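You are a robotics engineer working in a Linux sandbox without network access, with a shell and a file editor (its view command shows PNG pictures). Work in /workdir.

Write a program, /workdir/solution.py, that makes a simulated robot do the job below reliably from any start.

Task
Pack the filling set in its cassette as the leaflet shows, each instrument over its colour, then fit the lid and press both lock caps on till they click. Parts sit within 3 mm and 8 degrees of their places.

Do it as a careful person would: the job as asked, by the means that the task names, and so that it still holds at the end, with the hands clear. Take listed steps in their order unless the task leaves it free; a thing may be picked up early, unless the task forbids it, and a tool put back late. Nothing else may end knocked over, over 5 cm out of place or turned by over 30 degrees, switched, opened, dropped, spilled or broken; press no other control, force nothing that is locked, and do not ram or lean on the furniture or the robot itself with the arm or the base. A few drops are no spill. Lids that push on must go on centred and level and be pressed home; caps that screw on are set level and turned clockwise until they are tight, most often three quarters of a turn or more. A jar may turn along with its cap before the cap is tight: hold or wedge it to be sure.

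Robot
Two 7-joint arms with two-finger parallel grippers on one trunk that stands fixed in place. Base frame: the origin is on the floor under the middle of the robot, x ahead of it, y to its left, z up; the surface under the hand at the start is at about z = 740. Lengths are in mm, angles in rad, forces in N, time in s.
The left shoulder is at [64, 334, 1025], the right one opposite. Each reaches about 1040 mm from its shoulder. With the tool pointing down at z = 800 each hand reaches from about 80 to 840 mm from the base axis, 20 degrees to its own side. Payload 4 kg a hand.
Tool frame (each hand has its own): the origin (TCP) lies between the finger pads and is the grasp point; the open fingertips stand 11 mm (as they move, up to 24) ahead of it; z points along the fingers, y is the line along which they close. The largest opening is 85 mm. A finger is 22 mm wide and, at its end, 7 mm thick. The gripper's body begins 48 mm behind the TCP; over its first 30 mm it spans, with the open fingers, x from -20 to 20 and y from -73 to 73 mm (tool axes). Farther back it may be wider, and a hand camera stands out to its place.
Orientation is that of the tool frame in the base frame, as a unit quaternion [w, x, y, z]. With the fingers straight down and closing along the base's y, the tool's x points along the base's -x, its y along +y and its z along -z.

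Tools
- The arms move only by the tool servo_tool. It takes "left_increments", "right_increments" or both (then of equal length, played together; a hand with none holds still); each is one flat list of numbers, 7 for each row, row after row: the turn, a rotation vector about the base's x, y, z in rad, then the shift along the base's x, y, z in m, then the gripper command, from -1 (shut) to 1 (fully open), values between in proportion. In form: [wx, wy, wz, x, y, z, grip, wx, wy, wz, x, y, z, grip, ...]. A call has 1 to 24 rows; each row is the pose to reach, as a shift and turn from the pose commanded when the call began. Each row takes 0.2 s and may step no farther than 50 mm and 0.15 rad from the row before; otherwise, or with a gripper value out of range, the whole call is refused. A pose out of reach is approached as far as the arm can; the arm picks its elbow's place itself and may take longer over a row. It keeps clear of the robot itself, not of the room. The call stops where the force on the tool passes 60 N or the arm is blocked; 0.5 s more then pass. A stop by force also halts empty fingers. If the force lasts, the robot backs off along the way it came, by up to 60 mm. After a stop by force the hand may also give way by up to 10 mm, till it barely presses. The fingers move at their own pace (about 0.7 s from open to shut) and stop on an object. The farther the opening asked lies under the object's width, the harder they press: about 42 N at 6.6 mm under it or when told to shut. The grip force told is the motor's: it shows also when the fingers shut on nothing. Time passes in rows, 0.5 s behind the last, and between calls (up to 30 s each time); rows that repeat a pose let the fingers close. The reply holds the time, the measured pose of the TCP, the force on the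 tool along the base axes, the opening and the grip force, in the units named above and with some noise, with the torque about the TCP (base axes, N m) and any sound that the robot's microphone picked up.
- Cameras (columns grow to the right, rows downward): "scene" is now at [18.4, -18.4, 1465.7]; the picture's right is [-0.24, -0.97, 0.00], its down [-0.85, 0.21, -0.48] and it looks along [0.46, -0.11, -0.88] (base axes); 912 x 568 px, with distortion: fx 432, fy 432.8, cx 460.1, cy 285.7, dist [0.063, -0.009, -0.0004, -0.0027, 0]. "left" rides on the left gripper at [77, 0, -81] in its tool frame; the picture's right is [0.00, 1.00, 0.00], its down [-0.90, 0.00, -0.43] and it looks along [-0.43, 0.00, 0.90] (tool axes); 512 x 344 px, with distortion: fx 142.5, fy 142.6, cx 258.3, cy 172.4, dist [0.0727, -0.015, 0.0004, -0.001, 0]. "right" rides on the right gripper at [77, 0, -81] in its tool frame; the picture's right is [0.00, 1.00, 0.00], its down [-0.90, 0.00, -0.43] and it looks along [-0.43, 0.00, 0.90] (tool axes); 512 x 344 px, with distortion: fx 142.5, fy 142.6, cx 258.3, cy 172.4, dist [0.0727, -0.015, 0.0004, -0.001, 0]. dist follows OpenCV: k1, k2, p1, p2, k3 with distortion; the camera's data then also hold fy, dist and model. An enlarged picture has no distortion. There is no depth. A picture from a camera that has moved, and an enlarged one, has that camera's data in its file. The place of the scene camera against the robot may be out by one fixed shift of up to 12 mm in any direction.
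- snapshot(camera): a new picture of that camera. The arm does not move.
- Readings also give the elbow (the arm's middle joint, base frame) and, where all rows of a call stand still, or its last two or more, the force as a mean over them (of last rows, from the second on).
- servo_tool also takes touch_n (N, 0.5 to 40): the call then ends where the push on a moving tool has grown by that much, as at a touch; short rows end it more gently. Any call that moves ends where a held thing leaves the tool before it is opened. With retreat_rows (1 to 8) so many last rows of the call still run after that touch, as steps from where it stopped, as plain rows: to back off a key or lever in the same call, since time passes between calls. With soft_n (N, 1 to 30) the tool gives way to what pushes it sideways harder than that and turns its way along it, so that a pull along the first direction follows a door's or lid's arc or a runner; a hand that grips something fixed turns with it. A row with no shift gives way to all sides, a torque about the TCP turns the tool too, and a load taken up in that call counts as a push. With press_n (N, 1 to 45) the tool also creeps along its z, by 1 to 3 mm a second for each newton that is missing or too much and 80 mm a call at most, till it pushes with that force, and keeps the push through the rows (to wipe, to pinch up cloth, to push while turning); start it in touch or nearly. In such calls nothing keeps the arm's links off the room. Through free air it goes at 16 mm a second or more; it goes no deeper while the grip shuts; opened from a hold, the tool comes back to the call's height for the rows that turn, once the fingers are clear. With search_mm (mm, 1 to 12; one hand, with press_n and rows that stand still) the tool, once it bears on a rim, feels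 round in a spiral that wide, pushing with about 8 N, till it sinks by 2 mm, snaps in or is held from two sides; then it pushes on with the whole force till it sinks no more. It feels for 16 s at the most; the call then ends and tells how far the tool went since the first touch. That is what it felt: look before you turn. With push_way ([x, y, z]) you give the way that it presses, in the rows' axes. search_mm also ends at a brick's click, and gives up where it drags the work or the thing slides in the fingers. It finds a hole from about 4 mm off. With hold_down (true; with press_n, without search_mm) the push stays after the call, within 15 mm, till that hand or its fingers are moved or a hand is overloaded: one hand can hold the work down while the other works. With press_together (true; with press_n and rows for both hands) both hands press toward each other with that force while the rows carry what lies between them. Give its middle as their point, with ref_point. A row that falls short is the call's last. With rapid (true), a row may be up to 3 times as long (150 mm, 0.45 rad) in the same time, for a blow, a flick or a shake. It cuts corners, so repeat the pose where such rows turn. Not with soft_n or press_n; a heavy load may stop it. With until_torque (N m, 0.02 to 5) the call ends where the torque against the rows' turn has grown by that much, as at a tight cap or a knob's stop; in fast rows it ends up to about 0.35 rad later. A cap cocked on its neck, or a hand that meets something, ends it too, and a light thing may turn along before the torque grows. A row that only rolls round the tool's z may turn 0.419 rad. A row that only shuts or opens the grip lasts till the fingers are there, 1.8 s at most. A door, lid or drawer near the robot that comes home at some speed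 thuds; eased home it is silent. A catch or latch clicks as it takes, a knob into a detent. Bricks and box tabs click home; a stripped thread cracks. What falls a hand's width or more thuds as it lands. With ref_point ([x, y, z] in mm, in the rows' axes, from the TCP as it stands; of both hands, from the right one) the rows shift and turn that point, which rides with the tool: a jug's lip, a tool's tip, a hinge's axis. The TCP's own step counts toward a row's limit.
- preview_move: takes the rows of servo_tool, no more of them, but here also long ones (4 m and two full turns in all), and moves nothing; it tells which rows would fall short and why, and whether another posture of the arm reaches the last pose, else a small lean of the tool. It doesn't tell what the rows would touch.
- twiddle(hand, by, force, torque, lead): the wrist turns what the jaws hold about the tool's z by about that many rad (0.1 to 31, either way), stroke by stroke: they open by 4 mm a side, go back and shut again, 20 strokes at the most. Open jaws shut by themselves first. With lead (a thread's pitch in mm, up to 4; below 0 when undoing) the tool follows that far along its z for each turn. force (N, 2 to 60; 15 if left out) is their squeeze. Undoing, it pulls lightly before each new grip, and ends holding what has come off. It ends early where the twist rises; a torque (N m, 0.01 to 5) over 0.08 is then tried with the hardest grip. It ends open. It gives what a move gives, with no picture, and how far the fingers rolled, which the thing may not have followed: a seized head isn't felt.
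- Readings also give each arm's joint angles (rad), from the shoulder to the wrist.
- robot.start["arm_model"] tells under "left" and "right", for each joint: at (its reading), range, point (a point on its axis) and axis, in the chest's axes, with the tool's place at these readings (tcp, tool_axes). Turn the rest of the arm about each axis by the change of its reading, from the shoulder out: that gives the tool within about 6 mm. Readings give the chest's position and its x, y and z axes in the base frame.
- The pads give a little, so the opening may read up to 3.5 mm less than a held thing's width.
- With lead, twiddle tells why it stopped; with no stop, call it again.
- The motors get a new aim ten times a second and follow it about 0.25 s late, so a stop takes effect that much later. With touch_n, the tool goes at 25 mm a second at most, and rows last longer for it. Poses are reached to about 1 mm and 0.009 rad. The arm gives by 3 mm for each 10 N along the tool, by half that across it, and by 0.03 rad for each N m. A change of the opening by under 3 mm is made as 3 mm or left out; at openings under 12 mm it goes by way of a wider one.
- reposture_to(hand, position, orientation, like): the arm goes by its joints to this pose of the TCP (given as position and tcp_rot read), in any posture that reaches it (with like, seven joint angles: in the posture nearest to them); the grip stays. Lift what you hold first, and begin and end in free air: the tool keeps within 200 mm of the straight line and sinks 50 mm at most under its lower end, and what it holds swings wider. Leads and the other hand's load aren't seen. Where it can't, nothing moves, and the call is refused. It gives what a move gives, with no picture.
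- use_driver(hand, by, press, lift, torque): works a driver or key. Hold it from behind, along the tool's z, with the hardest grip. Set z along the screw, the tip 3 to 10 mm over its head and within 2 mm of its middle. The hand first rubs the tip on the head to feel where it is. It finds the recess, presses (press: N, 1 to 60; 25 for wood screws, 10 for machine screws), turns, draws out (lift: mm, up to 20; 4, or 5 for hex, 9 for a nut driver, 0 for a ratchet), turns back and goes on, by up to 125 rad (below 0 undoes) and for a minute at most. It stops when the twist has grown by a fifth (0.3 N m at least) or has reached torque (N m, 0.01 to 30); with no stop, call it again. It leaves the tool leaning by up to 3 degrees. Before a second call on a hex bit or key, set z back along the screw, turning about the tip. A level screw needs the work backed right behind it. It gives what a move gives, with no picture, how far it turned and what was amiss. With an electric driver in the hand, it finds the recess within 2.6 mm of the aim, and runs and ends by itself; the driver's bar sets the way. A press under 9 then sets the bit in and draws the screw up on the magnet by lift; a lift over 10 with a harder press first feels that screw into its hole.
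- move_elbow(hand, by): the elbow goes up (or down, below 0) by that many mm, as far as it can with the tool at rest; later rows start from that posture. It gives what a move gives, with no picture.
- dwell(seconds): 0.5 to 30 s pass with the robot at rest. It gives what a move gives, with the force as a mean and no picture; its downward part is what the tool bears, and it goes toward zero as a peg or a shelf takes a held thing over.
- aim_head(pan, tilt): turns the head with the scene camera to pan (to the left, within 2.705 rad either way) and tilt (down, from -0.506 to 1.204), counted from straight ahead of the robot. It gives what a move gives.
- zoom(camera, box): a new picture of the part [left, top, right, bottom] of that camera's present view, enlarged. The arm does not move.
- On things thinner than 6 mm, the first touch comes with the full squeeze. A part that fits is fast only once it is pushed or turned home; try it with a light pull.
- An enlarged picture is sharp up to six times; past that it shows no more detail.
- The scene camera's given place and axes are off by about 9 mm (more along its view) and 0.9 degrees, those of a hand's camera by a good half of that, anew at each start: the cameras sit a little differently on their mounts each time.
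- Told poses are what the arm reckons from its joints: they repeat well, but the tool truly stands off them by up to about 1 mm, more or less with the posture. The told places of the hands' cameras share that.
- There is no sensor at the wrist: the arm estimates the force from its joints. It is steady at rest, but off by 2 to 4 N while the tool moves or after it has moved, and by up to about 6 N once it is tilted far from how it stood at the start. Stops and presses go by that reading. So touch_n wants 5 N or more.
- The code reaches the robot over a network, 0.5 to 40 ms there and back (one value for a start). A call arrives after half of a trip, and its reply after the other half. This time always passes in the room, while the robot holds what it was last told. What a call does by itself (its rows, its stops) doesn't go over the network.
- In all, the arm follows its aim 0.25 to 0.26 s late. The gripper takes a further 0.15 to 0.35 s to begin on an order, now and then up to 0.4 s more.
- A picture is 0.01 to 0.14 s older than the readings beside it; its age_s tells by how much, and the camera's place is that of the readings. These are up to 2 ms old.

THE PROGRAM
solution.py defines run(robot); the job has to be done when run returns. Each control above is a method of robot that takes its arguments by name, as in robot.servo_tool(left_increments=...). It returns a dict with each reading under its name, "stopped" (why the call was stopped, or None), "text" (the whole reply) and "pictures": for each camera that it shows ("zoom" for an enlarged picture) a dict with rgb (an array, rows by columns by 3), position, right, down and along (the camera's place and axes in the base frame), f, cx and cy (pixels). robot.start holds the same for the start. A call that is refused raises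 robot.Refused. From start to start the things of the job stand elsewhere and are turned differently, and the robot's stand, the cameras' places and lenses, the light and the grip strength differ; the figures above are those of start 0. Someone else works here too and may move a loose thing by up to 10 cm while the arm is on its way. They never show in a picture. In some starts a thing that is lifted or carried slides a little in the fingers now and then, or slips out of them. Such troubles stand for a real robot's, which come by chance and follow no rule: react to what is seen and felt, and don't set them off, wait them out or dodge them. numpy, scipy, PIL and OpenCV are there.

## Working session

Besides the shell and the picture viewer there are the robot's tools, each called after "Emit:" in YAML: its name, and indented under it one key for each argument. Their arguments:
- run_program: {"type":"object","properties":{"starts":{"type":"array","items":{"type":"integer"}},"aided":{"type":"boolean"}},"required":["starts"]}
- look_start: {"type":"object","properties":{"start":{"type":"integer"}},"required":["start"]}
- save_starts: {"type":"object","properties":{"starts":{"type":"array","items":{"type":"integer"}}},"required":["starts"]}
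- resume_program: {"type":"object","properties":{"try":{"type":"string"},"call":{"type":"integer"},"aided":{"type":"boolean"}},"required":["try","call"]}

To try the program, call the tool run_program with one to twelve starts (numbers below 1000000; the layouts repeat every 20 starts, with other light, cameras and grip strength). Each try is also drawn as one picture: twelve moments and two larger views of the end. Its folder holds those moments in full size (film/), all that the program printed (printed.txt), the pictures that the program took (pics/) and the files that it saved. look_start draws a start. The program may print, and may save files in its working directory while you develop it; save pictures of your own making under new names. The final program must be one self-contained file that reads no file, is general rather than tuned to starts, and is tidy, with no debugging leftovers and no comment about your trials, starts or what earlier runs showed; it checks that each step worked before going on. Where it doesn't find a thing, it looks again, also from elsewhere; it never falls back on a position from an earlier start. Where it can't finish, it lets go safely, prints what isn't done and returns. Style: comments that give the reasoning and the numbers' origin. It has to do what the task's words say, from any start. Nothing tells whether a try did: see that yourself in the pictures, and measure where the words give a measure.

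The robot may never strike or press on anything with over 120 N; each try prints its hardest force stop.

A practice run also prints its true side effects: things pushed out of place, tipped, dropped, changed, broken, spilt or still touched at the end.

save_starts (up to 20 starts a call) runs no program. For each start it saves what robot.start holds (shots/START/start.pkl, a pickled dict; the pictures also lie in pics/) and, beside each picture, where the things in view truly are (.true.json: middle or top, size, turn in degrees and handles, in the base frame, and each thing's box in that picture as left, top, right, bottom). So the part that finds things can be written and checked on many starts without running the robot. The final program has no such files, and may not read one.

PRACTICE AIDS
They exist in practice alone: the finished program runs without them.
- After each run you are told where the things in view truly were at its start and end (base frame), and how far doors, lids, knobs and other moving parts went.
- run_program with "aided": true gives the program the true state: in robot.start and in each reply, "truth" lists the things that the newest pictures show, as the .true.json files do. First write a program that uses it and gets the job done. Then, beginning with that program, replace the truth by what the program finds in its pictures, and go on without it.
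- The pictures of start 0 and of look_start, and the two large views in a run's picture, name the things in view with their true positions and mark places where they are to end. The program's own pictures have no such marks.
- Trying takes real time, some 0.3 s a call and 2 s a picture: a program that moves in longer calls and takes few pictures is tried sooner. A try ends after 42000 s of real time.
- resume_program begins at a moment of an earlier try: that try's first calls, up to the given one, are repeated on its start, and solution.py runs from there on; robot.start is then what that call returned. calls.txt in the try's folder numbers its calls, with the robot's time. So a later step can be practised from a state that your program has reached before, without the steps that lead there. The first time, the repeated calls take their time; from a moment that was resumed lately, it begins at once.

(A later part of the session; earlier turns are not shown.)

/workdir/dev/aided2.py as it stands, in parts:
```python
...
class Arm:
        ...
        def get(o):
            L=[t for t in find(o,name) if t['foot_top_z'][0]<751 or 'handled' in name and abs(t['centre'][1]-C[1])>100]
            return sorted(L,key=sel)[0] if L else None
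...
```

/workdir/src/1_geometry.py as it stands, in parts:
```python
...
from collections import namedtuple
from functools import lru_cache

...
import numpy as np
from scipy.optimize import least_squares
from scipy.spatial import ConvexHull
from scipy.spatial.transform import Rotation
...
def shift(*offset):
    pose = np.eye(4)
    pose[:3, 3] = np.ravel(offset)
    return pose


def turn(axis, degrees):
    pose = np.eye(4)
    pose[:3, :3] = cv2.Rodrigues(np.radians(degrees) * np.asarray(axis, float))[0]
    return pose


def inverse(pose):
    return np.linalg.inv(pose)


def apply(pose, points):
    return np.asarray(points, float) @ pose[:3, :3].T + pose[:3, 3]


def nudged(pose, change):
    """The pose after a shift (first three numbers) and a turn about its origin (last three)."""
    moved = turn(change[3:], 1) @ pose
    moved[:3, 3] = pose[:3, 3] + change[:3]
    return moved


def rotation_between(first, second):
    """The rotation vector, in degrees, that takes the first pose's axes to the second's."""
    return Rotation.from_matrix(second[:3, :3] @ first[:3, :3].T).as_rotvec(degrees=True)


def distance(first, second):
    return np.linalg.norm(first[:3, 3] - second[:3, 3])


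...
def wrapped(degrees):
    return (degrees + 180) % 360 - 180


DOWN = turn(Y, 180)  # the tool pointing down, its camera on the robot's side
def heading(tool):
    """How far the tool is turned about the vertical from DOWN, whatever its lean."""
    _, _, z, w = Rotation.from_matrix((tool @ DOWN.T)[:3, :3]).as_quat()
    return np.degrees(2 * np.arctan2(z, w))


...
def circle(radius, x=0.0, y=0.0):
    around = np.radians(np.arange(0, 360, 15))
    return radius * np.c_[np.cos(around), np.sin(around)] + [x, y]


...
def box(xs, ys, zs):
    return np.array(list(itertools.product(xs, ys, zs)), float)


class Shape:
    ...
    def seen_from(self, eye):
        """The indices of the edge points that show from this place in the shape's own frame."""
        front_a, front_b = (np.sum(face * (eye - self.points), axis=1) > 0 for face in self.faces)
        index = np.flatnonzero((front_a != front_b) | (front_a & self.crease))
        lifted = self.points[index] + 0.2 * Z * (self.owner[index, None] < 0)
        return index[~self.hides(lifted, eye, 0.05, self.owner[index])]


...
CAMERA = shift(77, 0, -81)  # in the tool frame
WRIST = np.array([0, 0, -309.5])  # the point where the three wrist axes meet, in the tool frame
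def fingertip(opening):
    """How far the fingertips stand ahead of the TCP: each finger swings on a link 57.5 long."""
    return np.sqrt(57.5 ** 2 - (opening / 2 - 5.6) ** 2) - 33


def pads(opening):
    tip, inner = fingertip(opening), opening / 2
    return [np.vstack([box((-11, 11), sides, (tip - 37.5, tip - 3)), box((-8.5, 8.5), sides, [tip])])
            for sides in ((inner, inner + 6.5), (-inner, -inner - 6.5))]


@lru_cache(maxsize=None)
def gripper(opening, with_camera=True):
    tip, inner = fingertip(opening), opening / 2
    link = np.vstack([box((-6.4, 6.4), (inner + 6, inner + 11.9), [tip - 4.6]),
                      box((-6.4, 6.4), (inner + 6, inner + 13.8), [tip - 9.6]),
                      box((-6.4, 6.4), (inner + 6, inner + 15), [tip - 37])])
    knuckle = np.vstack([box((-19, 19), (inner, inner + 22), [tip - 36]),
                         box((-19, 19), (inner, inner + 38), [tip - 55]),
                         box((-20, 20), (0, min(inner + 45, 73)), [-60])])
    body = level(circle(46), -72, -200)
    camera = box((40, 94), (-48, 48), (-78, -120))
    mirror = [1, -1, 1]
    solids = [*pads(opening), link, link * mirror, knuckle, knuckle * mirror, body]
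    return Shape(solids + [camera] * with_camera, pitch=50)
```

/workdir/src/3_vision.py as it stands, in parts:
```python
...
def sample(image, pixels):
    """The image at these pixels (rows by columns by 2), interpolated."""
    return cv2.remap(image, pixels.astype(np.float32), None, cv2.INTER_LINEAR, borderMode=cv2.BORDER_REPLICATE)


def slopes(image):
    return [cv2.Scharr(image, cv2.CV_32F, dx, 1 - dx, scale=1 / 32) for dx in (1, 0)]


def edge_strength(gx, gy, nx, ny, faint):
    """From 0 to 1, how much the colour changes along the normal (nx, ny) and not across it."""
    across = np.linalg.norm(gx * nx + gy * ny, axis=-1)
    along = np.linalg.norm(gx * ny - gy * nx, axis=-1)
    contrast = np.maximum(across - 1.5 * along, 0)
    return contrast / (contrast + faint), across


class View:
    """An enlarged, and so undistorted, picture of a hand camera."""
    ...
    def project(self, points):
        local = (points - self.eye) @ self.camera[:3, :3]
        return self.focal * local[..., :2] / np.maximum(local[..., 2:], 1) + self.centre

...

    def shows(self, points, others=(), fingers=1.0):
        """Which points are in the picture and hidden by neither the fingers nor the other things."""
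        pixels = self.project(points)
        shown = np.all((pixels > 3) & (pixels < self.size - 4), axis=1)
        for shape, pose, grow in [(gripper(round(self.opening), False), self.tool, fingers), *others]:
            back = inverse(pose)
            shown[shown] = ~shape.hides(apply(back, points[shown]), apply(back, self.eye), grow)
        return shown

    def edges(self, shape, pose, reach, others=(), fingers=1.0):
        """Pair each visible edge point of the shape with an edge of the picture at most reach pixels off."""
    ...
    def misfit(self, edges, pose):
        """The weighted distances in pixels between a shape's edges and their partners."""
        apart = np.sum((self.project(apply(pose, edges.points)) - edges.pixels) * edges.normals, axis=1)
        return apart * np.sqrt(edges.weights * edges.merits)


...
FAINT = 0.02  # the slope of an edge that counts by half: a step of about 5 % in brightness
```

View /workdir/pics/m1.png

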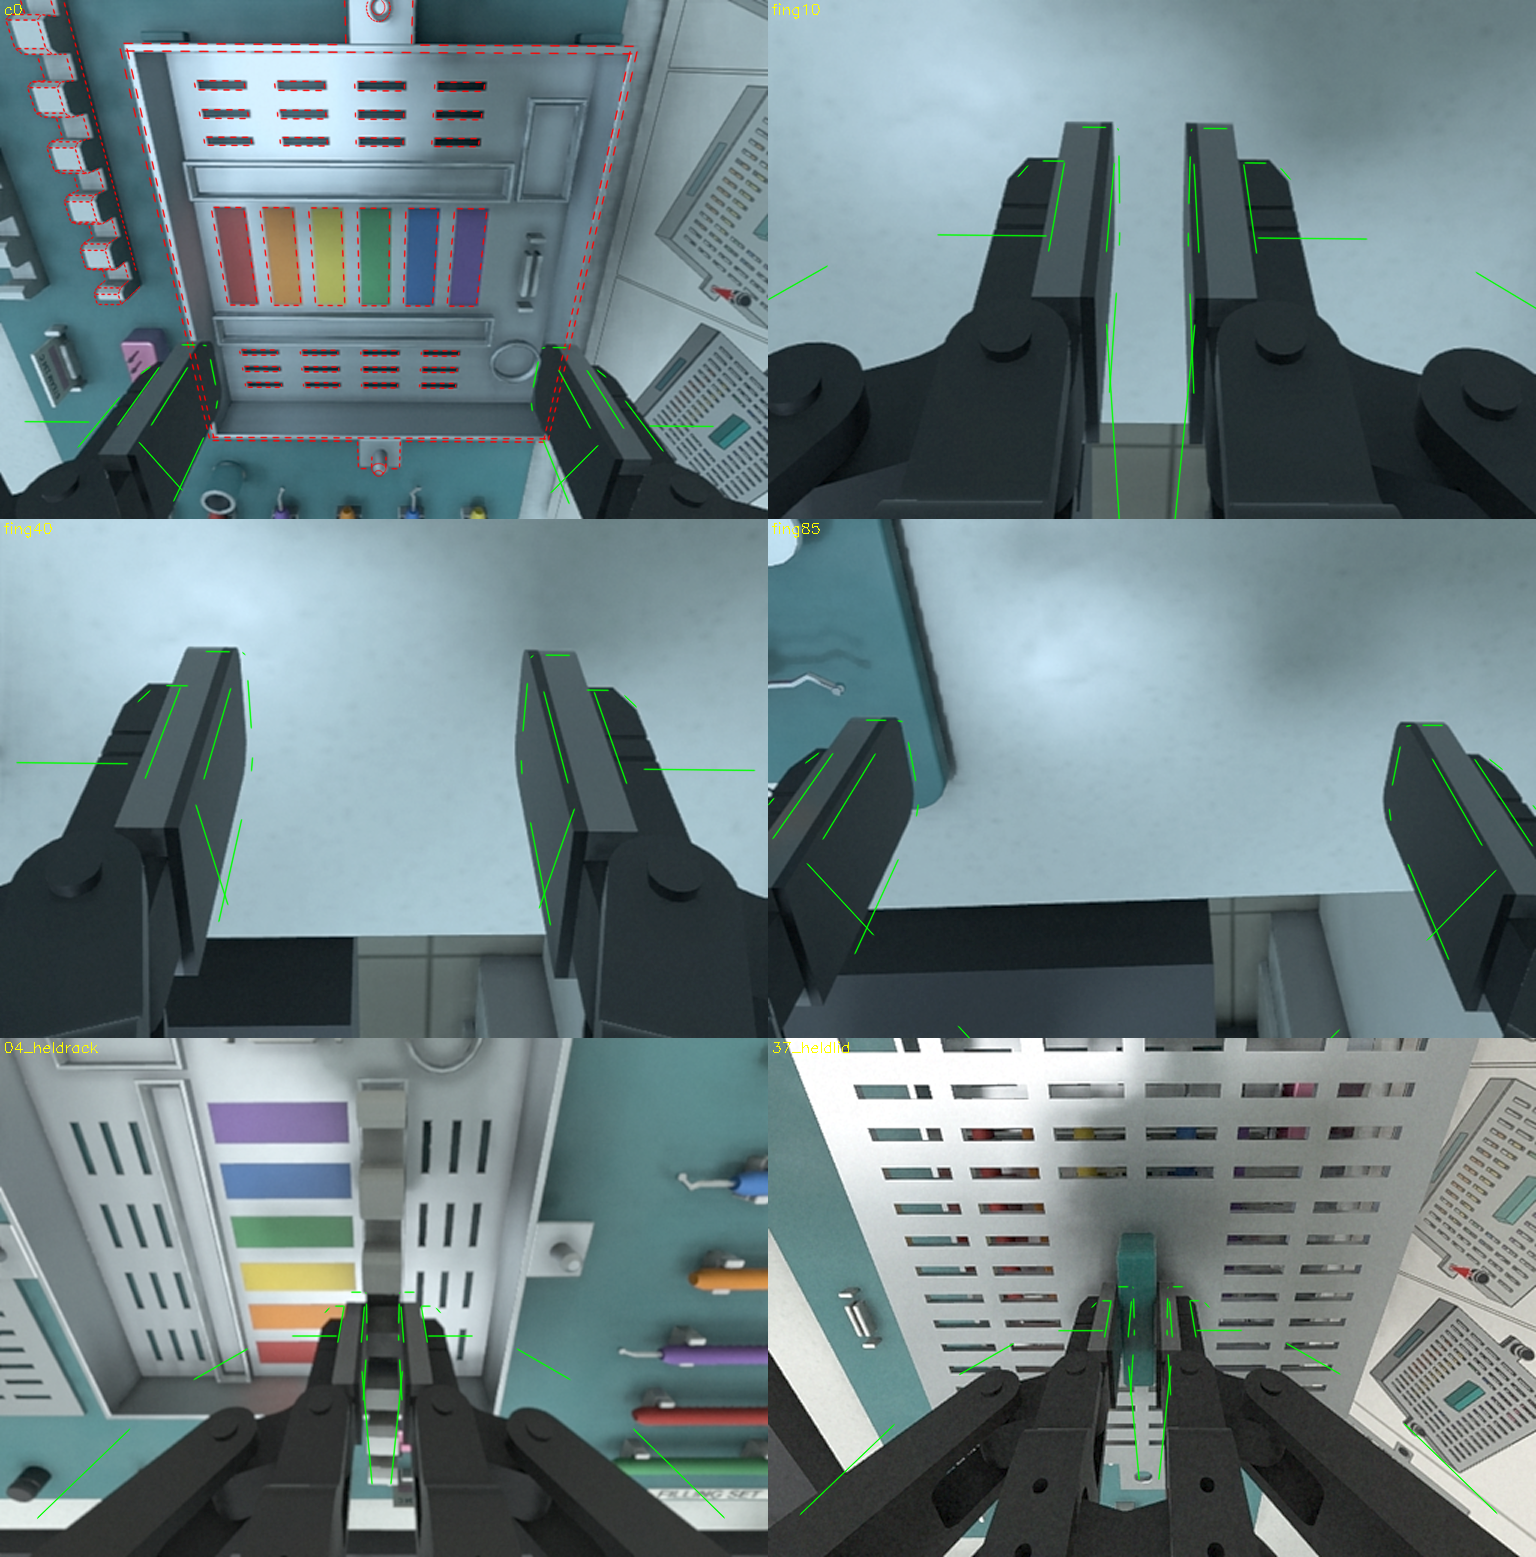

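```bash
cd /workdir && python - <<'E'
s=open('src/1_geometry.py').read()
a=s.index("def pads(opening):"); b=s.index("@lru_cache")
s=s[:a]+'''def pads(opening):
    """The two finger pads: 22 wide, 6.5 thick and 37.5 long, with corners of radius 3.5 at the tip."""
    tip, inner = fingertip(opening), opening / 2
    profile = ((11, 37.5), (11, 3.5), (10.5, 1.75), (9.25, 0.5), (7.5, 0))
    pad = np.vstack([box((-x, x), (inner, inner + 6.5), [tip - back]) for x, back in profile])
    return [pad, pad * [1, -1, 1]]


'''+s[b:]
s=s.replace("""    knuckle = np.vstack([box((-19, 19), (inner, inner + 22), [tip - 36]),
                         box((-19, 19), (inner, inner + 38), [tip - 55]),
                         box((-20, 20), (0, min(inner + 45, 73)), [-60])])""","""    knuckle = np.vstack([box((-11, 11), (inner + 2, inner + 15), [tip - 37]),
                         box((-19, 19), (inner, inner + 25), [tip - 52]),
                         box((-20, 20), (inner / 3, min(inner + 55, 73)), [-62])])""")
s=s.replace("from scipy.optimize import least_squares\n","")
open('src/1_geometry.py','w').write(s)
E
cat >> src/3_vision.py <<'E'
ON_A_SURFACE = np.diag([10, 10, 0, 0, 0, 10.0])  # each row: a likely change of a pose, in mm and degrees
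ANYHOW = np.diag([10, 10, 5, 8, 8, 10.0])


def improved(residuals, values):
    """One Gauss-Newton step, on values that are scaled to be about 1."""
    now = residuals(values)
    slope = np.array([residuals(values + step) - now for step in 1e-3 * np.eye(len(values))]).T / 1e-3
    return values - np.linalg.lstsq(slope, now, rcond=None)[0]


def refine(shape, start, views, freedom=ON_A_SURFACE, slack=1.5, others=()):
    """Fit a pose that is about slack mm off. Also tell, from 0 to 1, how well the worst view agrees."""
    values = np.zeros(len(freedom))
    for narrowing in (1, 0.7, 0.5, 0.3, 0.2, 0):
        pose = nudged(start, values @ freedom)
        pairs = [(view, view.edges(shape, pose, max(narrowing * slack * view.scale(pose[:3, 3]), 1.5), others))
                 for view in views]
        if any(edges is None for _, edges in pairs):
            return start, 0.0

        def residuals(trial):
            moved = nudged(start, trial @ freedom)
            return np.concatenate([trial] + [view.misfit(edges, moved) for view, edges in pairs])

        values = improved(residuals, values)
    # A sliver of a shape proves little, so less than a third of its edges counts in proportion.
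    agreement = min(np.average(e.merits, weights=e.weights) * min(1, 3 * e.share) for _, e in pairs)
    return nudged(start, values @ freedom), agreement


def search(view, shape, rest, places, headings, count=4):
    """The likeliest poses of a shape that rests in a known way: rest gives its tilt and height.

    The picture is redrawn as a map of the level of each edge. There perspective is gone, and one
    outline, as seen from straight above, can be slid over all the places (x, y) at once.
    """
    index = shape.seen_from(apply(inverse(rest), rest[:3, 3] + 1e5 * Z))
    points, tangents = apply(rest, shape.points[index]), shape.tangents[index] @ rest[:3, :3].T
    weights = shape.lengths[index] * np.linalg.norm(tangents[:, :2], axis=1)
    radius = np.linalg.norm(points[:, :2], axis=1).max()
    scale = view.scale(np.r_[np.median(places, axis=0), rest[2, 3]])
    cell = max(1.2 / scale, radius / 70, 0.4)
    border = int(radius / cell) + 2
    low = places.min(axis=0) - PLACE_PITCH
    inner = ((places.max(axis=0) + PLACE_PITCH - low) / cell).astype(int) + 1
    xs, ys = (low[k] + cell * np.arange(-border, inner[k] + border) for k in (0, 1))
    grid = np.stack(np.meshgrid(xs, ys, [0.0], indexing="ij"), axis=-1)[:, :, 0]

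    tone = cv2.GaussianBlur(view.tone, (0, 0), 0.6 * cell * scale)
    heights = np.round(points[:, 2] / 1.5) * 1.5
    maps = {}
    for height in np.unique(heights):
        pixels = view.project(grid + height * Z)
        gy, gx = slopes(sample(tone, pixels))
        hidden = sample(view.clear, pixels / 4) < 0.5
        for k, across in enumerate(np.radians(np.arange(0, 180, 22.5) + 90)):
            strength, _ = edge_strength(gx, gy, np.float32(np.cos(across)), np.float32(np.sin(across)), 1.5 * FAINT)
            maps[height, k] = np.where(hidden, np.float32(0.25), strength)  # neither for nor against

    best, best_heading = np.zeros(inner, np.float32), np.zeros(inner)
    for about in np.arange(*headings, np.degrees(2 * cell / radius)):
        spin = turn(Z, about)
        cells = np.round(apply(spin, points)[:, :2] / cell).astype(int) + border
        directions = np.round((np.degrees(np.arctan2(tangents[:, 1], tangents[:, 0])) + about) / 22.5) % 8
        score = np.zeros(inner, np.float32)
        for (i, j), height, k, weight in zip(cells, heights, directions, weights):
            score += np.float32(weight) * maps[height, k][i:i + inner[0], j:j + inner[1]]
        best_heading[score > best] = about
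        best = np.maximum(best, score)

    allowed = np.zeros(inner, np.uint8)
    allowed[tuple(((places - low) / cell).astype(int).T)] = 1
    best *= cv2.dilate(allowed, np.ones((int(2 * PLACE_PITCH / cell) | 1,) * 2, np.uint8))
    poses = []
    while len(poses) < count and best.max() > 0.25 * weights.sum():
        i, j = np.unravel_index(best.argmax(), best.shape)
        poses.append(shift(*(low + cell * np.array([i, j])), 0) @ turn(Z, best_heading[i, j]) @ rest)
        cv2.circle(best, (int(j), int(i)), int(7 / cell), 0, -1)
    return poses


PLACE_PITCH = 2.5


def places_around(point, xs, ys):
    """A grid of places (x, y) to search, within these limits about a point."""
    grid = np.meshgrid(np.arange(*xs, PLACE_PITCH), np.arange(*ys, PLACE_PITCH))
    return np.stack(grid, axis=-1).reshape(-1, 2) + point[:2]


E
python - <<'E'
s=open('/workdir/src/3_vision.py').read()
s=s.replace("""    def shows(self, points""","""    @cached_property
    def clear(self):
        \"\"\"A picture of quarter size that is 1 where the fingers leave the view free, and 0 at its rim.\"\"\"
        u, v = np.meshgrid(*(np.arange(0, n + 4, 4) for n in self.size))
        rays = np.c_[(np.c_[u.ravel(), v.ravel()] - self.centre) / self.focal, np.ones(u.size)]
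        return self.shows(apply(self.camera, 400 * rays)).reshape(u.shape).astype(np.float32)

    def shows(self, points""")
open('/workdir/src/3_vision.py','w').write(s)
s=open('/workdir/src/1_geometry.py').read()
s=s.replace("import lru_cache","import cached_property, lru_cache")
open('/workdir/src/1_geometry.py','w').write(s)
E
cat > src/4_arm.py <<'E'
# ---------------------------------------------------------------- moving

class Arm:
    """One arm with its gripper and camera."""

    def __init__(self, robot, side):
        self.robot, self.side = robot, side
        self.outward = 1 if side == "left" else -1
        self.read(robot.start)
        self.aim, self.asked = self.pose, 85.0  # the commanded pose and opening
        model = robot.start["arm_model"][side]
        self.shoulder = np.add(robot.start["chest position"], [*model["point"][0][:2], 0])
        self.sense = -np.sign(np.dot(model["axis"][6], model["tool_axes"][2]))
        self.lens = robot.start["pictures"][side]
        axes = np.c_[self.lens["right"], self.lens["down"], self.lens["along"]]
        self.camera = CAMERA.copy()
        self.camera[:3, :3] = self.pose[:3, :3].T @ axes
        self.mount = np.zeros(6)

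    def read(self, reply):
        w, x, y, z = reply[self.side + "_tcp_rot"]
        self.pose = shift(reply[self.side + "_position"])
        self.pose[:3, :3] = Rotation.from_quat([x, y, z, w]).as_matrix()
        self.opening = reply[self.side + "_width"]
        self.force = np.array(reply[self.side + "_wrist_force"])
        self.joints = reply[self.side + "_joint angles"]
        self.elbow = np.array(reply[self.side + "_elbow"])

    def to_wrist(self, pose):
        return apply(pose, WRIST) - self.shoulder

    def easy_heading(self, pose):
        """The heading at which the last joint is in the middle of its range, with the elbow on top."""
        x, y, _ = self.to_wrist(pose)
        return np.degrees(np.arctan2(y, x)) + 180

    def within_reach(self, pose):
        """The pose, slid level toward or away from the shoulder till the arm is at ease."""
        wrist = self.to_wrist(pose)
        out = np.linalg.norm(wrist[:2])
        wanted = np.clip(out, 290, np.sqrt(705 ** 2 - wrist[2] ** 2))
        return shift(*(wrist[:2] * (wanted / out - 1)), 0) @ pose

    def play(self, poses, **options):
        """Send one call, and keep track of the pose that the robot takes as commanded."""
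        rows = np.array([[*np.radians(rotation_between(self.aim, pose)), *(pose - self.aim)[:3, 3] / 1000,
                          np.clip(self.asked / 42.5 - 1, -1, 1)] for pose in poses])
        reply = self.robot.servo_tool(**{self.side + "_increments": rows.ravel().tolist()}, **options)
        self.read(reply)
        start, self.aim = self.aim, poses[-1]
        way = (self.aim - start)[:3, 3]
        if "row's line" in reply["text"] and way.any():
            self.aim = shift(way * ((self.pose - self.aim)[:3, 3] @ way) / (way @ way)) @ self.aim
        elif reply["stopped"] or "press_n" in options:
            self.aim = self.pose
        return reply

    def move(self, target, opening=None, step=45.0, **options):
        """Go straight to a pose, turning the way that keeps the last joint in its range."""
        self.asked = self.asked if opening is None else opening
        start = self.aim
        now = self.easy_heading(start) + self.sense * np.degrees(self.joints[6])
        first = now + wrapped(heading(start) - now)
        last = self.easy_heading(target) + wrapped(heading(target) - self.easy_heading(target))
        upright = turn(Z, -first) @ start
        lean = rotation_between(upright, turn(Z, -last) @ target)
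        # A row may turn by 0.15 rad, which is 8.6 degrees.
        count = int(max(distance(start, target) / step, (abs(last - first) + np.linalg.norm(lean)) / 8)) + 1
        poses = []
        for share in [*np.arange(1, count + 1) / count, 1, 1]:  # two more rows let the arm settle
            pose = turn(Z, first + share * (last - first)) @ turn(lean, share) @ upright
            pose[:3, 3] = (start + share * (target - start))[:3, 3]
            poses.append(pose)
        for begin in range(0, len(poses), 24):
            reply = self.play(poses[begin:begin + 24], **options)
            if reply["stopped"]:
                break
        return reply

    def travel(self, target, opening=None):
        """A move through free air; tells whether the tool got there."""
        reply = self.move(target, opening)
        error = np.r_[(self.pose - self.aim)[:3, 3], rotation_between(self.aim, self.pose)]
        arrived = not reply["stopped"] and np.linalg.norm(error) < 3
        # The joints' steps leave 0.25 mm of scatter, so only a share of an error is taken as lasting.
        self.aim = nudged(self.aim, 0.3 * error) if arrived else self.pose
        sideways = np.cross(Z, self.to_wrist(self.pose))
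        if abs((self.elbow - self.shoulder) @ sideways) > 90 * np.linalg.norm(sideways):
            self.read(self.robot.move_elbow(hand=self.side, by=150))  # keeps it off the side walls
        return arrived

    def grip(self, opening):
        self.asked = opening
        return self.play([self.aim])

    def look(self, points, margin=0.0):
        """An enlarged picture that holds these points with a margin in mm around them."""
        size = np.array(self.lens["rgb"].shape[1::-1])
        around = (np.reshape(points, (-1, 1, 3)) + box((-margin, margin), (-margin, margin), [0])).reshape(-1, 3)
        local = apply(inverse(self.pose @ self.camera), around)
        flat = np.clip(local[:, :2] / np.maximum(local[:, 2:], 1), -1.5, 1.5)
        squared = np.sum(flat ** 2, axis=1, keepdims=True)
        k1, k2 = self.lens["dist"][:2]
        pixels = flat * (1 + k1 * squared + k2 * squared ** 2) * self.lens["f"] + [self.lens["cx"], self.lens["cy"]]
        # More than six times adds no detail; less than 1.4 times only adds the gripper and the room.
        half = size / 2 * np.clip((np.ptp(pixels, axis=0) / size).max(), 1 / 6, 1 / 1.4)
        middle = np.clip((pixels.min(axis=0) + pixels.max(axis=0)) / 2, half, size - half)
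        corners = np.r_[middle - half, middle + half].round().astype(int).tolist()
        picture = self.robot.zoom(camera=self.side, box=corners)["pictures"]["zoom"]
        return View(picture, self.pose, self.opening, self.mount)


E
cat > dev/collect.py <<'E'
import pickle
def run(robot):
    A={s:Arm(robot,s) for s in('left','right')}
    tr=robot.start['truth']; n=[0]
    C=np.array([t for t in tr if 'cassette' in t['name']][0]['centre'])*[1,1,0]+[0,0,750]
    z0=robot.zoom
    class R:
        def __getattr__(s,k): return getattr(robot,k)
        def zoom(s,**kw):
            o=z0(**kw); s.last=o; return o
    r=R()
    for a in A.values(): a.robot=r
    log=open('log.txt','w')
    def look(a,name,pts,m=0):
        a.look(pts,m); pic=dict(r.last['pictures']['zoom']); pic.update(T=a.pose,width=a.opening,hand=a.side,truth=r.last.get('truth'),C=C)
        pickle.dump(pic,open(f'{a.side[0]}_{name}.pkl','wb'))
        print(a.side,name,np.round(a.pose[:3,3]),np.round((a.pose-a.aim)[:3,3],1),a.joints,a.elbow,file=log)
    def park(a):
        P=shift(430,C[1]+a.outward*420,950); a.travel(P@turn(Z,a.easy_heading(P@DOWN))@DOWN,0)
    for a in A.values(): look(a,'start',box((300,750),(-200,150),[750]))
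    for a in A.values(): a.travel(shift(0,0,0)@a.aim); park(a)
    pot=[t for t in tr if 'pot' in t['name']][0]
    for a in A.values():
        for k,(h,z) in enumerate([(180-a.outward*90,120),(180,170),(180+a.outward*90,120)]):
            if k==2: h=a.easy_heading(shift(C)@DOWN)+a.outward*120
            ok=a.travel(a.within_reach(shift(C+z*Z)@turn(Z,h)@DOWN),85)
            look(a,f'cal{k}',np.vstack([C+box((-95,95),(-100,100),[0]),apply(a.pose,box([11],(-50,50),(11,-15)))]))
        for k,y in enumerate([60,250]):
            P=C+[-70,a.outward*y,0]
            a.travel(a.within_reach(shift(P+200*Z)@turn(Z,180-a.outward*90)@DOWN@shift(-57,0,0)))
            look(a,f'survey{k}',P+box((-200,190),(-140,140),[0]))
        if pot['tilt']>10 and (a.side=='left')==(pot['centre'][1]>0) :
            P=np.array(pot['centre'])
            for k,(h,off) in enumerate([(270,77),(270,0),(180,0),(90,0),(90,77)]):
                a.travel(a.within_reach(shift(P+90*Z)@turn(Z,h)@DOWN@shift(-off,0,0)),50)
                look(a,f'pot{k}',P,30)
        a.travel(shift(0,0,950-a.aim[2,3])@a.aim); park(a)
E
cat src/[0-9]_*.py dev/collect.py > solution.py && python -c "import solution"
```

```text
(no output)
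```

Emit:
run_program:
  starts: [21,28,30,34,35,37,39,32]
  aided: true

```text
start 21: the program ran to its end; ended at 80 s after 46 calls; force stops 0; side effects: none; picture: runs/010_start21/film.png
truly, at the start (base frame, mm): small bur holder middle [320.0, 125.0, 762.0], turned 171.0 degrees; small steel pot middle [243.0, 4.0, 756.0], turned 150.0 degrees; indicator card middle [291.0, -100.0, 762.0], turned -90.0 degrees; notched rack middle [338.0, 20.0, 759.0], turned 0.0 degrees; notched rack middle [288.0, 20.0, 759.0], turned 0.0 degrees; red handled mirror middle [361.0, -291.0, 763.0], turned -90.0 degrees; orange handled probe middle [451.0, -290.0, 763.0], turned -90.0 degrees; yellow handled probe middle [540.0, -289.0, 763.0], turned -90.0 degrees; green handled excavator middle [316.0, -277.0, 763.0], turned -90.0 degrees; blue handled plugger middle [496.0, -277.0, 763.0], turned -90.0 degrees; purple handled burnisher middle [406.0, -277.0, 763.0], turned -90.0 degrees; slotted steel lid middle [470.0, 264.0, 760.0], turned -92.0 degrees; lock cap middle [287.0, 264.0, 757.0], turned -105.0 degrees; lock cap middle [281.0, 174.0, 757.0], turned 37.0 degrees; filling set cassette middle [474.0, -35.0, 771.0], turned -90.0 degrees; work board middle [416.0, -35.0, 751.0], turned -90.0 degrees
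truly, at the end (base frame, mm): small bur holder middle [320.0, 125.0, 762.0], turned 171.0 degrees; small steel pot middle [243.0, 4.0, 756.0], turned 150.0 degrees; indicator card middle [291.0, -100.0, 762.0], turned -90.0 degrees; notched rack middle [338.0, 20.0, 759.0], turned 0.0 degrees; notched rack middle [288.0, 20.0, 759.0], turned 0.0 degrees; red handled mirror middle [361.0, -291.0, 763.0], turned -90.0 degrees; orange handled probe middle [451.0, -290.0, 763.0], turned -90.0 degrees; yellow handled probe middle [540.0, -289.0, 763.0], turned -90.0 degrees; green handled excavator middle [316.0, -277.0, 763.0], turned -90.0 degrees; blue handled plugger middle [496.0, -277.0, 763.0], turned -90.0 degrees; purple handled burnisher middle [406.0, -277.0, 763.0], turned -90.0 degrees; slotted steel lid middle [470.0, 264.0, 760.0], turned -92.0 degrees; lock cap middle [287.0, 264.0, 757.0], turned -105.0 degrees; lock cap middle [281.0, 174.0, 757.0], turned 37.0 degrees; orange t-shirt middle [725.0, 370.0, 779.0], its own corners (two of the hem, then the upper outer ends) [[644.0, 375.0, 746.0], [720.0, 393.0, 745.0], [741.0, 272.0, 745.0], [664.0, 443.0, 747.0]], the middle of its top edge [817.0, 318.0, 746.0], 17% lying open; linen tub middle [716.0, 360.0, 782.0], turned -90.0 degrees

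start 28: the program ran to its end; ended at 73 s after 43 calls; force stops 0; side effects: none; picture: runs/010_start28/film.png
truly, at the start (base frame, mm): small bur holder middle [375.0, -157.0, 762.0], turned -135.0 degrees; small steel pot middle [293.0, -153.0, 756.0], turned -33.0 degrees; indicator card middle [341.0, -150.0, 762.0], turned -90.0 degrees; notched rack middle [388.0, -30.0, 759.0], turned 0.0 degrees; notched rack middle [338.0, -30.0, 759.0], turned 0.0 degrees; red handled mirror middle [411.0, -341.0, 763.0], turned -90.0 degrees; orange handled probe middle [501.0, -340.0, 763.0], turned -90.0 degrees; yellow handled probe middle [590.0, -339.0, 763.0], turned -90.0 degrees; green handled excavator middle [366.0, -327.0, 763.0], turned -90.0 degrees; blue handled plugger middle [546.0, -327.0, 763.0], turned -90.0 degrees; purple handled burnisher middle [456.0, -327.0, 763.0], turned -90.0 degrees; slotted steel lid middle [499.0, 153.0, 760.0], turned 0.0 degrees; lock cap middle [341.0, 171.0, 757.0], turned 101.0 degrees; lock cap middle [351.0, 122.0, 757.0], turned -63.0 degrees; filling set cassette middle [524.0, -85.0, 771.0], turned -90.0 degrees; work board middle [466.0, -85.0, 751.0], turned -90.0 degrees
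truly, at the end (base frame, mm): small bur holder middle [375.0, -157.0, 762.0], turned -135.0 degrees; small steel pot middle [293.0, -153.0, 756.0], turned -33.0 degrees; indicator card middle [341.0, -150.0, 762.0], turned -90.0 degrees; notched rack middle [388.0, -30.0, 759.0], turned 0.0 degrees; notched rack middle [338.0, -30.0, 759.0], turned 0.0 degrees; red handled mirror middle [411.0, -341.0, 763.0], turned -90.0 degrees; orange handled probe middle [501.0, -340.0, 763.0], turned -90.0 degrees; yellow handled probe middle [590.0, -339.0, 763.0], turned -90.0 degrees; green handled excavator middle [366.0, -327.0, 763.0], turned -90.0 degrees; blue handled plugger middle [546.0, -327.0, 763.0], turned -90.0 degrees; purple handled burnisher middle [456.0, -327.0, 763.0], turned -90.0 degrees; slotted steel lid middle [499.0, 153.0, 760.0], turned 0.0 degrees; lock cap middle [341.0, 171.0, 757.0], turned 101.0 degrees; lock cap middle [351.0, 122.0, 757.0], turned -63.0 degrees; orange t-shirt middle [775.0, 320.0, 779.0], its own corners (two of the hem, then the upper outer ends) [[694.0, 325.0, 746.0], [770.0, 343.0, 745.0], [791.0, 222.0, 745.0], [714.0, 393.0, 747.0]], the middle of its top edge [867.0, 268.0, 746.0], 17% lying open; linen tub middle [766.0, 310.0, 782.0], turned -90.0 degrees

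start 30: the program ran to its end; ended at 74 s after 43 calls; force stops 0; side effects: none; picture: runs/010_start30/film.png
truly, at the start (base frame, mm): small bur holder middle [341.0, -100.0, 762.0], turned -90.0 degrees; small steel pot middle [226.0, -160.0, 751.0], turned -91.0 degrees; indicator card middle [291.0, -100.0, 762.0], turned -90.0 degrees; notched rack middle [338.0, 20.0, 759.0], turned 0.0 degrees; notched rack middle [288.0, 20.0, 759.0], turned 0.0 degrees; red handled mirror middle [361.0, -291.0, 763.0], turned -90.0 degrees; orange handled probe middle [451.0, -290.0, 763.0], turned -90.0 degrees; yellow handled probe middle [540.0, -289.0, 763.0], turned -90.0 degrees; green handled excavator middle [316.0, -277.0, 763.0], turned -90.0 degrees; blue handled plugger middle [496.0, -277.0, 763.0], turned -90.0 degrees; purple handled burnisher middle [406.0, -277.0, 763.0], turned -90.0 degrees; slotted steel lid middle [449.0, 203.0, 760.0], turned 0.0 degrees; lock cap middle [288.0, 235.0, 757.0], turned -90.0 degrees; lock cap middle [288.0, 165.0, 757.0], turned -90.0 degrees; filling set cassette middle [474.0, -35.0, 771.0], turned -90.0 degrees; work board middle [416.0, -35.0, 751.0], turned -90.0 degrees
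truly, at the end (base frame, mm): small bur holder middle [341.0, -100.0, 762.0], turned -90.0 degrees; small steel pot middle [226.0, -160.0, 751.0], turned -91.0 degrees; indicator card middle [291.0, -100.0, 762.0], turned -90.0 degrees; notched rack middle [338.0, 20.0, 759.0], turned 0.0 degrees; notched rack middle [288.0, 20.0, 759.0], turned 0.0 degrees; red handled mirror middle [361.0, -291.0, 763.0], turned -90.0 degrees; orange handled probe middle [451.0, -290.0, 763.0], turned -90.0 degrees; yellow handled probe middle [540.0, -289.0, 763.0], turned -90.0 degrees; green handled excavator middle [316.0, -277.0, 763.0], turned -90.0 degrees; blue handled plugger middle [496.0, -277.0, 763.0], turned -90.0 degrees; purple handled burnisher middle [406.0, -277.0, 763.0], turned -90.0 degrees; slotted steel lid middle [449.0, 203.0, 760.0], turned 0.0 degrees; lock cap middle [288.0, 235.0, 757.0], turned -90.0 degrees; lock cap middle [288.0, 165.0, 757.0], turned -90.0 degrees; orange t-shirt middle [725.0, 370.0, 779.0], its own corners (two of the hem, then the upper outer ends) [[644.0, 375.0, 746.0], [720.0, 393.0, 745.0], [741.0, 272.0, 745.0], [664.0, 443.0, 747.0]], the middle of its top edge [817.0, 318.0, 746.0], 17% lying open; linen tub middle [716.0, 360.0, 782.0], turned -90.0 degrees

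start 34: the program ran to its end; ended at 81 s after 49 calls; force stops 0; side effects: none; picture: runs/010_start34/film.png
truly, at the start (base frame, mm): small bur holder middle [425.0, -53.0, 762.0], turned -5.0 degrees; small steel pot middle [317.0, -135.0, 751.0], turned 82.0 degrees; indicator card middle [391.0, -50.0, 762.0], turned -90.0 degrees; notched rack middle [438.0, 70.0, 759.0], turned 0.0 degrees; notched rack middle [388.0, 70.0, 759.0], turned 0.0 degrees; red handled mirror middle [461.0, -241.0, 763.0], turned -90.0 degrees; orange handled probe middle [551.0, -240.0, 763.0], turned -90.0 degrees; yellow handled probe middle [640.0, -239.0, 763.0], turned -90.0 degrees; green handled excavator middle [416.0, -227.0, 763.0], turned -90.0 degrees; blue handled plugger middle [596.0, -227.0, 763.0], turned -90.0 degrees; purple handled burnisher middle [506.0, -227.0, 763.0], turned -90.0 degrees; slotted steel lid middle [549.0, 253.0, 760.0], turned 0.0 degrees; lock cap middle [405.0, 268.0, 757.0], turned 89.0 degrees; lock cap middle [392.0, 183.0, 757.0], turned 47.0 degrees; filling set cassette middle [574.0, 15.0, 771.0], turned -90.0 degrees; work board middle [516.0, 15.0, 751.0], turned -90.0 degrees
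truly, at the end (base frame, mm): small bur holder middle [425.0, -53.0, 762.0], turned -5.0 degrees; small steel pot middle [317.0, -135.0, 751.0], turned 82.0 degrees; indicator card middle [391.0, -50.0, 762.0], turned -90.0 degrees; notched rack middle [438.0, 70.0, 759.0], turned 0.0 degrees; notched rack middle [388.0, 70.0, 759.0], turned 0.0 degrees; red handled mirror middle [461.0, -241.0, 763.0], turned -90.0 degrees; orange handled probe middle [551.0, -240.0, 763.0], turned -90.0 degrees; yellow handled probe middle [640.0, -239.0, 763.0], turned -90.0 degrees; green handled excavator middle [416.0, -227.0, 763.0], turned -90.0 degrees; blue handled plugger middle [596.0, -227.0, 763.0], turned -90.0 degrees; purple handled burnisher middle [506.0, -227.0, 763.0], turned -90.0 degrees; slotted steel lid middle [549.0, 253.0, 760.0], turned 0.0 degrees; lock cap middle [405.0, 268.0, 757.0], turned 89.0 degrees; lock cap middle [392.0, 183.0, 757.0], turned 47.0 degrees; linen tub middle [816.0, 410.0, 782.0], turned -90.0 degrees; orange t-shirt middle [825.0, 420.0, 779.0], its own corners (two of the hem, then the upper outer ends) [[744.0, 425.0, 746.0], [820.0, 443.0, 745.0], [841.0, 322.0, 745.0], [764.0, 493.0, 747.0]], the middle of its top edge [917.0, 368.0, 746.0], 17% lying open

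start 35: the program ran to its end; ended at 70 s after 43 calls; force stops 0; side effects: none; picture: runs/010_start35/film.png
truly, at the start (base frame, mm): small bur holder middle [341.0, -150.0, 762.0], turned -90.0 degrees; small steel pot middle [243.0, -229.0, 756.0], turned 119.0 degrees; indicator card middle [291.0, -150.0, 762.0], turned -90.0 degrees; notched rack middle [338.0, -30.0, 759.0], turned 0.0 degrees; notched rack middle [292.0, -1.0, 759.0], turned 173.0 degrees; red handled mirror middle [361.0, -341.0, 763.0], turned -90.0 degrees; orange handled probe middle [451.0, -340.0, 763.0], turned -90.0 degrees; yellow handled probe middle [540.0, -340.0, 763.0], turned -90.0 degrees; green handled excavator middle [316.0, -327.0, 763.0], turned -90.0 degrees; blue handled plugger middle [496.0, -327.0, 763.0], turned -90.0 degrees; purple handled burnisher middle [406.0, -327.0, 763.0], turned -90.0 degrees; slotted steel lid middle [449.0, 153.0, 760.0], turned 0.0 degrees; lock cap middle [302.0, 215.0, 757.0], turned 93.0 degrees; lock cap middle [295.0, 138.0, 757.0], turned 23.0 degrees; filling set cassette middle [474.0, -85.0, 771.0], turned -90.0 degrees; work board middle [416.0, -85.0, 751.0], turned -90.0 degrees
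truly, at the end (base frame, mm): small bur holder middle [341.0, -150.0, 762.0], turned -90.0 degrees; small steel pot middle [243.0, -229.0, 756.0], turned 119.0 degrees; indicator card middle [291.0, -150.0, 762.0], turned -90.0 degrees; notched rack middle [338.0, -30.0, 759.0], turned 0.0 degrees; notched rack middle [292.0, -1.0, 759.0], turned 173.0 degrees; red handled mirror middle [361.0, -341.0, 763.0], turned -90.0 degrees; orange handled probe middle [451.0, -340.0, 763.0], turned -90.0 degrees; yellow handled probe middle [540.0, -340.0, 763.0], turned -90.0 degrees; green handled excavator middle [316.0, -327.0, 763.0], turned -90.0 degrees; blue handled plugger middle [496.0, -327.0, 763.0], turned -90.0 degrees; purple handled burnisher middle [406.0, -327.0, 763.0], turned -90.0 degrees; slotted steel lid middle [449.0, 153.0, 760.0], turned 0.0 degrees; lock cap middle [302.0, 215.0, 757.0], turned 93.0 degrees; lock cap middle [295.0, 138.0, 757.0], turned 23.0 degrees; orange t-shirt middle [725.0, 320.0, 779.0], its own corners (two of the hem, then the upper outer ends) [[644.0, 325.0, 746.0], [720.0, 343.0, 745.0], [741.0, 222.0, 745.0], [664.0, 393.0, 747.0]], the middle of its top edge [817.0, 267.0, 746.0], 17% lying open; linen tub middle [716.0, 310.0, 782.0], turned -90.0 degrees

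start 37: the program ran to its end; ended at 79 s after 45 calls; force stops 0; side effects: none; picture: runs/010_start37/film.png
truly, at the start (base frame, mm): small bur holder middle [444.0, -139.0, 762.0], turned 11.0 degrees; small steel pot middle [325.0, 10.0, 751.0], turned 87.0 degrees; indicator card middle [391.0, -100.0, 762.0], turned -90.0 degrees; notched rack middle [438.0, 20.0, 759.0], turned 0.0 degrees; notched rack middle [388.0, 20.0, 759.0], turned 0.0 degrees; red handled mirror middle [461.0, -291.0, 763.0], turned -90.0 degrees; orange handled probe middle [551.0, -290.0, 763.0], turned -90.0 degrees; yellow handled probe middle [640.0, -289.0, 763.0], turned -90.0 degrees; green handled excavator middle [416.0, -277.0, 763.0], turned -90.0 degrees; blue handled plugger middle [596.0, -277.0, 763.0], turned -90.0 degrees; purple handled burnisher middle [506.0, -277.0, 763.0], turned -90.0 degrees; slotted steel lid middle [549.0, 203.0, 760.0], turned 0.0 degrees; lock cap middle [401.0, 248.0, 757.0], turned -26.0 degrees; lock cap middle [402.0, 149.0, 757.0], turned 36.0 degrees; work board middle [516.0, -35.0, 751.0], turned -90.0 degrees; filling set cassette middle [574.0, -35.0, 771.0], turned -90.0 degrees
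truly, at the end (base frame, mm): small bur holder middle [444.0, -139.0, 762.0], turned 11.0 degrees; small steel pot middle [325.0, 10.0, 751.0], turned 87.0 degrees; indicator card middle [391.0, -100.0, 762.0], turned -90.0 degrees; notched rack middle [438.0, 20.0, 759.0], turned 0.0 degrees; notched rack middle [388.0, 20.0, 759.0], turned 0.0 degrees; red handled mirror middle [461.0, -291.0, 763.0], turned -90.0 degrees; orange handled probe middle [551.0, -290.0, 763.0], turned -90.0 degrees; yellow handled probe middle [640.0, -289.0, 763.0], turned -90.0 degrees; green handled excavator middle [416.0, -277.0, 763.0], turned -90.0 degrees; blue handled plugger middle [596.0, -277.0, 763.0], turned -90.0 degrees; purple handled burnisher middle [506.0, -277.0, 763.0], turned -90.0 degrees; slotted steel lid middle [549.0, 203.0, 760.0], turned 0.0 degrees; lock cap middle [401.0, 248.0, 757.0], turned -26.0 degrees; lock cap middle [402.0, 149.0, 757.0], turned 36.0 degrees; linen tub middle [816.0, 360.0, 782.0], turned -90.0 degrees; orange t-shirt middle [825.0, 370.0, 779.0], its own corners (two of the hem, then the upper outer ends) [[744.0, 375.0, 746.0], [820.0, 393.0, 745.0], [841.0, 272.0, 745.0], [764.0, 443.0, 747.0]], the middle of its top edge [917.0, 318.0, 746.0], 17% lying open

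start 39: the program ran to its end; ended at 65 s after 35 calls; force stops 0; side effects: none; picture: runs/010_start39/film.png
truly, at the start (base frame, mm): small bur holder middle [541.0, -100.0, 762.0], turned -90.0 degrees; small steel pot middle [653.0, -189.0, 762.0], turned 66.0 degrees; indicator card middle [491.0, -100.0, 762.0], turned -90.0 degrees; notched rack middle [538.0, 20.0, 759.0], turned 0.0 degrees; notched rack middle [488.0, 20.0, 759.0], turned 0.0 degrees; red handled mirror middle [561.0, -291.0, 763.0], turned -90.0 degrees; orange handled probe middle [651.0, -290.0, 763.0], turned -90.0 degrees; yellow handled probe middle [740.0, -289.0, 763.0], turned -90.0 degrees; green handled excavator middle [516.0, -277.0, 763.0], turned -90.0 degrees; blue handled plugger middle [696.0, -277.0, 763.0], turned -90.0 degrees; purple handled burnisher middle [606.0, -277.0, 763.0], turned -90.0 degrees; slotted steel lid middle [646.0, 226.0, 760.0], turned 179.0 degrees; lock cap middle [490.0, 257.0, 757.0], turned -130.0 degrees; lock cap middle [479.0, 184.0, 757.0], turned -136.0 degrees; work board middle [616.0, -35.0, 751.0], turned -90.0 degrees; filling set cassette middle [674.0, -35.0, 771.0], turned -90.0 degrees
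truly, at the end (base frame, mm): small bur holder middle [541.0, -100.0, 762.0], turned -90.0 degrees; small steel pot middle [653.0, -189.0, 762.0], turned 66.0 degrees; indicator card middle [491.0, -100.0, 762.0], turned -90.0 degrees; notched rack middle [538.0, 20.0, 759.0], turned 0.0 degrees; notched rack middle [488.0, 20.0, 759.0], turned 0.0 degrees; red handled mirror middle [561.0, -291.0, 763.0], turned -90.0 degrees; orange handled probe middle [651.0, -290.0, 763.0], turned -90.0 degrees; yellow handled probe middle [740.0, -289.0, 763.0], turned -90.0 degrees; green handled excavator middle [516.0, -277.0, 763.0], turned -90.0 degrees; blue handled plugger middle [696.0, -277.0, 763.0], turned -90.0 degrees; purple handled burnisher middle [606.0, -277.0, 763.0], turned -90.0 degrees; slotted steel lid middle [646.0, 226.0, 760.0], turned 179.0 degrees; lock cap middle [490.0, 257.0, 757.0], turned -130.0 degrees; lock cap middle [479.0, 184.0, 757.0], turned -136.0 degrees

start 32: the program ran to its end; ended at 79 s after 39 calls; force stops 0; side effects: none; picture: runs/010_start32/film.png
truly, at the start (base frame, mm): small bur holder middle [341.0, -100.0, 762.0], turned -90.0 degrees; small steel pot middle [265.0, -195.0, 762.0], turned 45.0 degrees; indicator card middle [291.0, -100.0, 762.0], turned -90.0 degrees; notched rack middle [338.0, 20.0, 759.0], turned 0.0 degrees; notched rack middle [288.0, 20.0, 759.0], turned 0.0 degrees; red handled mirror middle [361.0, -291.0, 763.0], turned -90.0 degrees; orange handled probe middle [451.0, -290.0, 763.0], turned -90.0 degrees; yellow handled probe middle [540.0, -289.0, 763.0], turned -90.0 degrees; green handled excavator middle [316.0, -277.0, 763.0], turned -90.0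 degrees; blue handled plugger middle [496.0, -277.0, 763.0], turned -90.0 degrees; purple handled burnisher middle [406.0, -277.0, 763.0], turned -90.0 degrees; slotted steel lid middle [449.0, 203.0, 760.0], turned 0.0 degrees; lock cap middle [288.0, 235.0, 757.0], turned -90.0 degrees; lock cap middle [299.0, 144.0, 757.0], turned -95.0 degrees; leaflet middle [697.0, -33.0, 873.0], turned -91.0 degrees; filling set cassette middle [474.0, -35.0, 771.0], turned -90.0 degrees
truly, at the end (base frame, mm): small bur holder middle [341.0, -100.0, 762.0], turned -90.0 degrees; small steel pot middle [265.0, -195.0, 762.0], turned 45.0 degrees; indicator card middle [291.0, -100.0, 762.0], turned -90.0 degrees; notched rack middle [338.0, 20.0, 759.0], turned 0.0 degrees; notched rack middle [288.0, 20.0, 759.0], turned 0.0 degrees; red handled mirror middle [361.0, -291.0, 763.0], turned -90.0 degrees; orange handled probe middle [451.0, -290.0, 763.0], turned -90.0 degrees; yellow handled probe middle [540.0, -289.0, 763.0], turned -90.0 degrees; green handled excavator middle [316.0, -277.0, 763.0], turned -90.0 degrees; blue handled plugger middle [496.0, -277.0, 763.0], turned -90.0 degrees; purple handled burnisher middle [406.0, -277.0, 763.0], turned -90.0 degrees; slotted steel lid middle [449.0, 203.0, 760.0], turned 0.0 degrees; lock cap middle [288.0, 235.0, 757.0], turned -90.0 degrees; lock cap middle [299.0, 144.0, 757.0], turned -95.0 degrees; orange t-shirt middle [725.0, 370.0, 779.0], its own corners (two of the hem, then the upper outer ends) [[644.0, 375.0, 746.0], [720.0, 393.0, 745.0], [741.0, 272.0, 745.0], [664.0, 443.0, 747.0]], the middle of its top edge [817.0, 318.0, 746.0], 17% lying open; linen tub middle [716.0, 360.0, 782.0], turned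 -90.0 degrees
```

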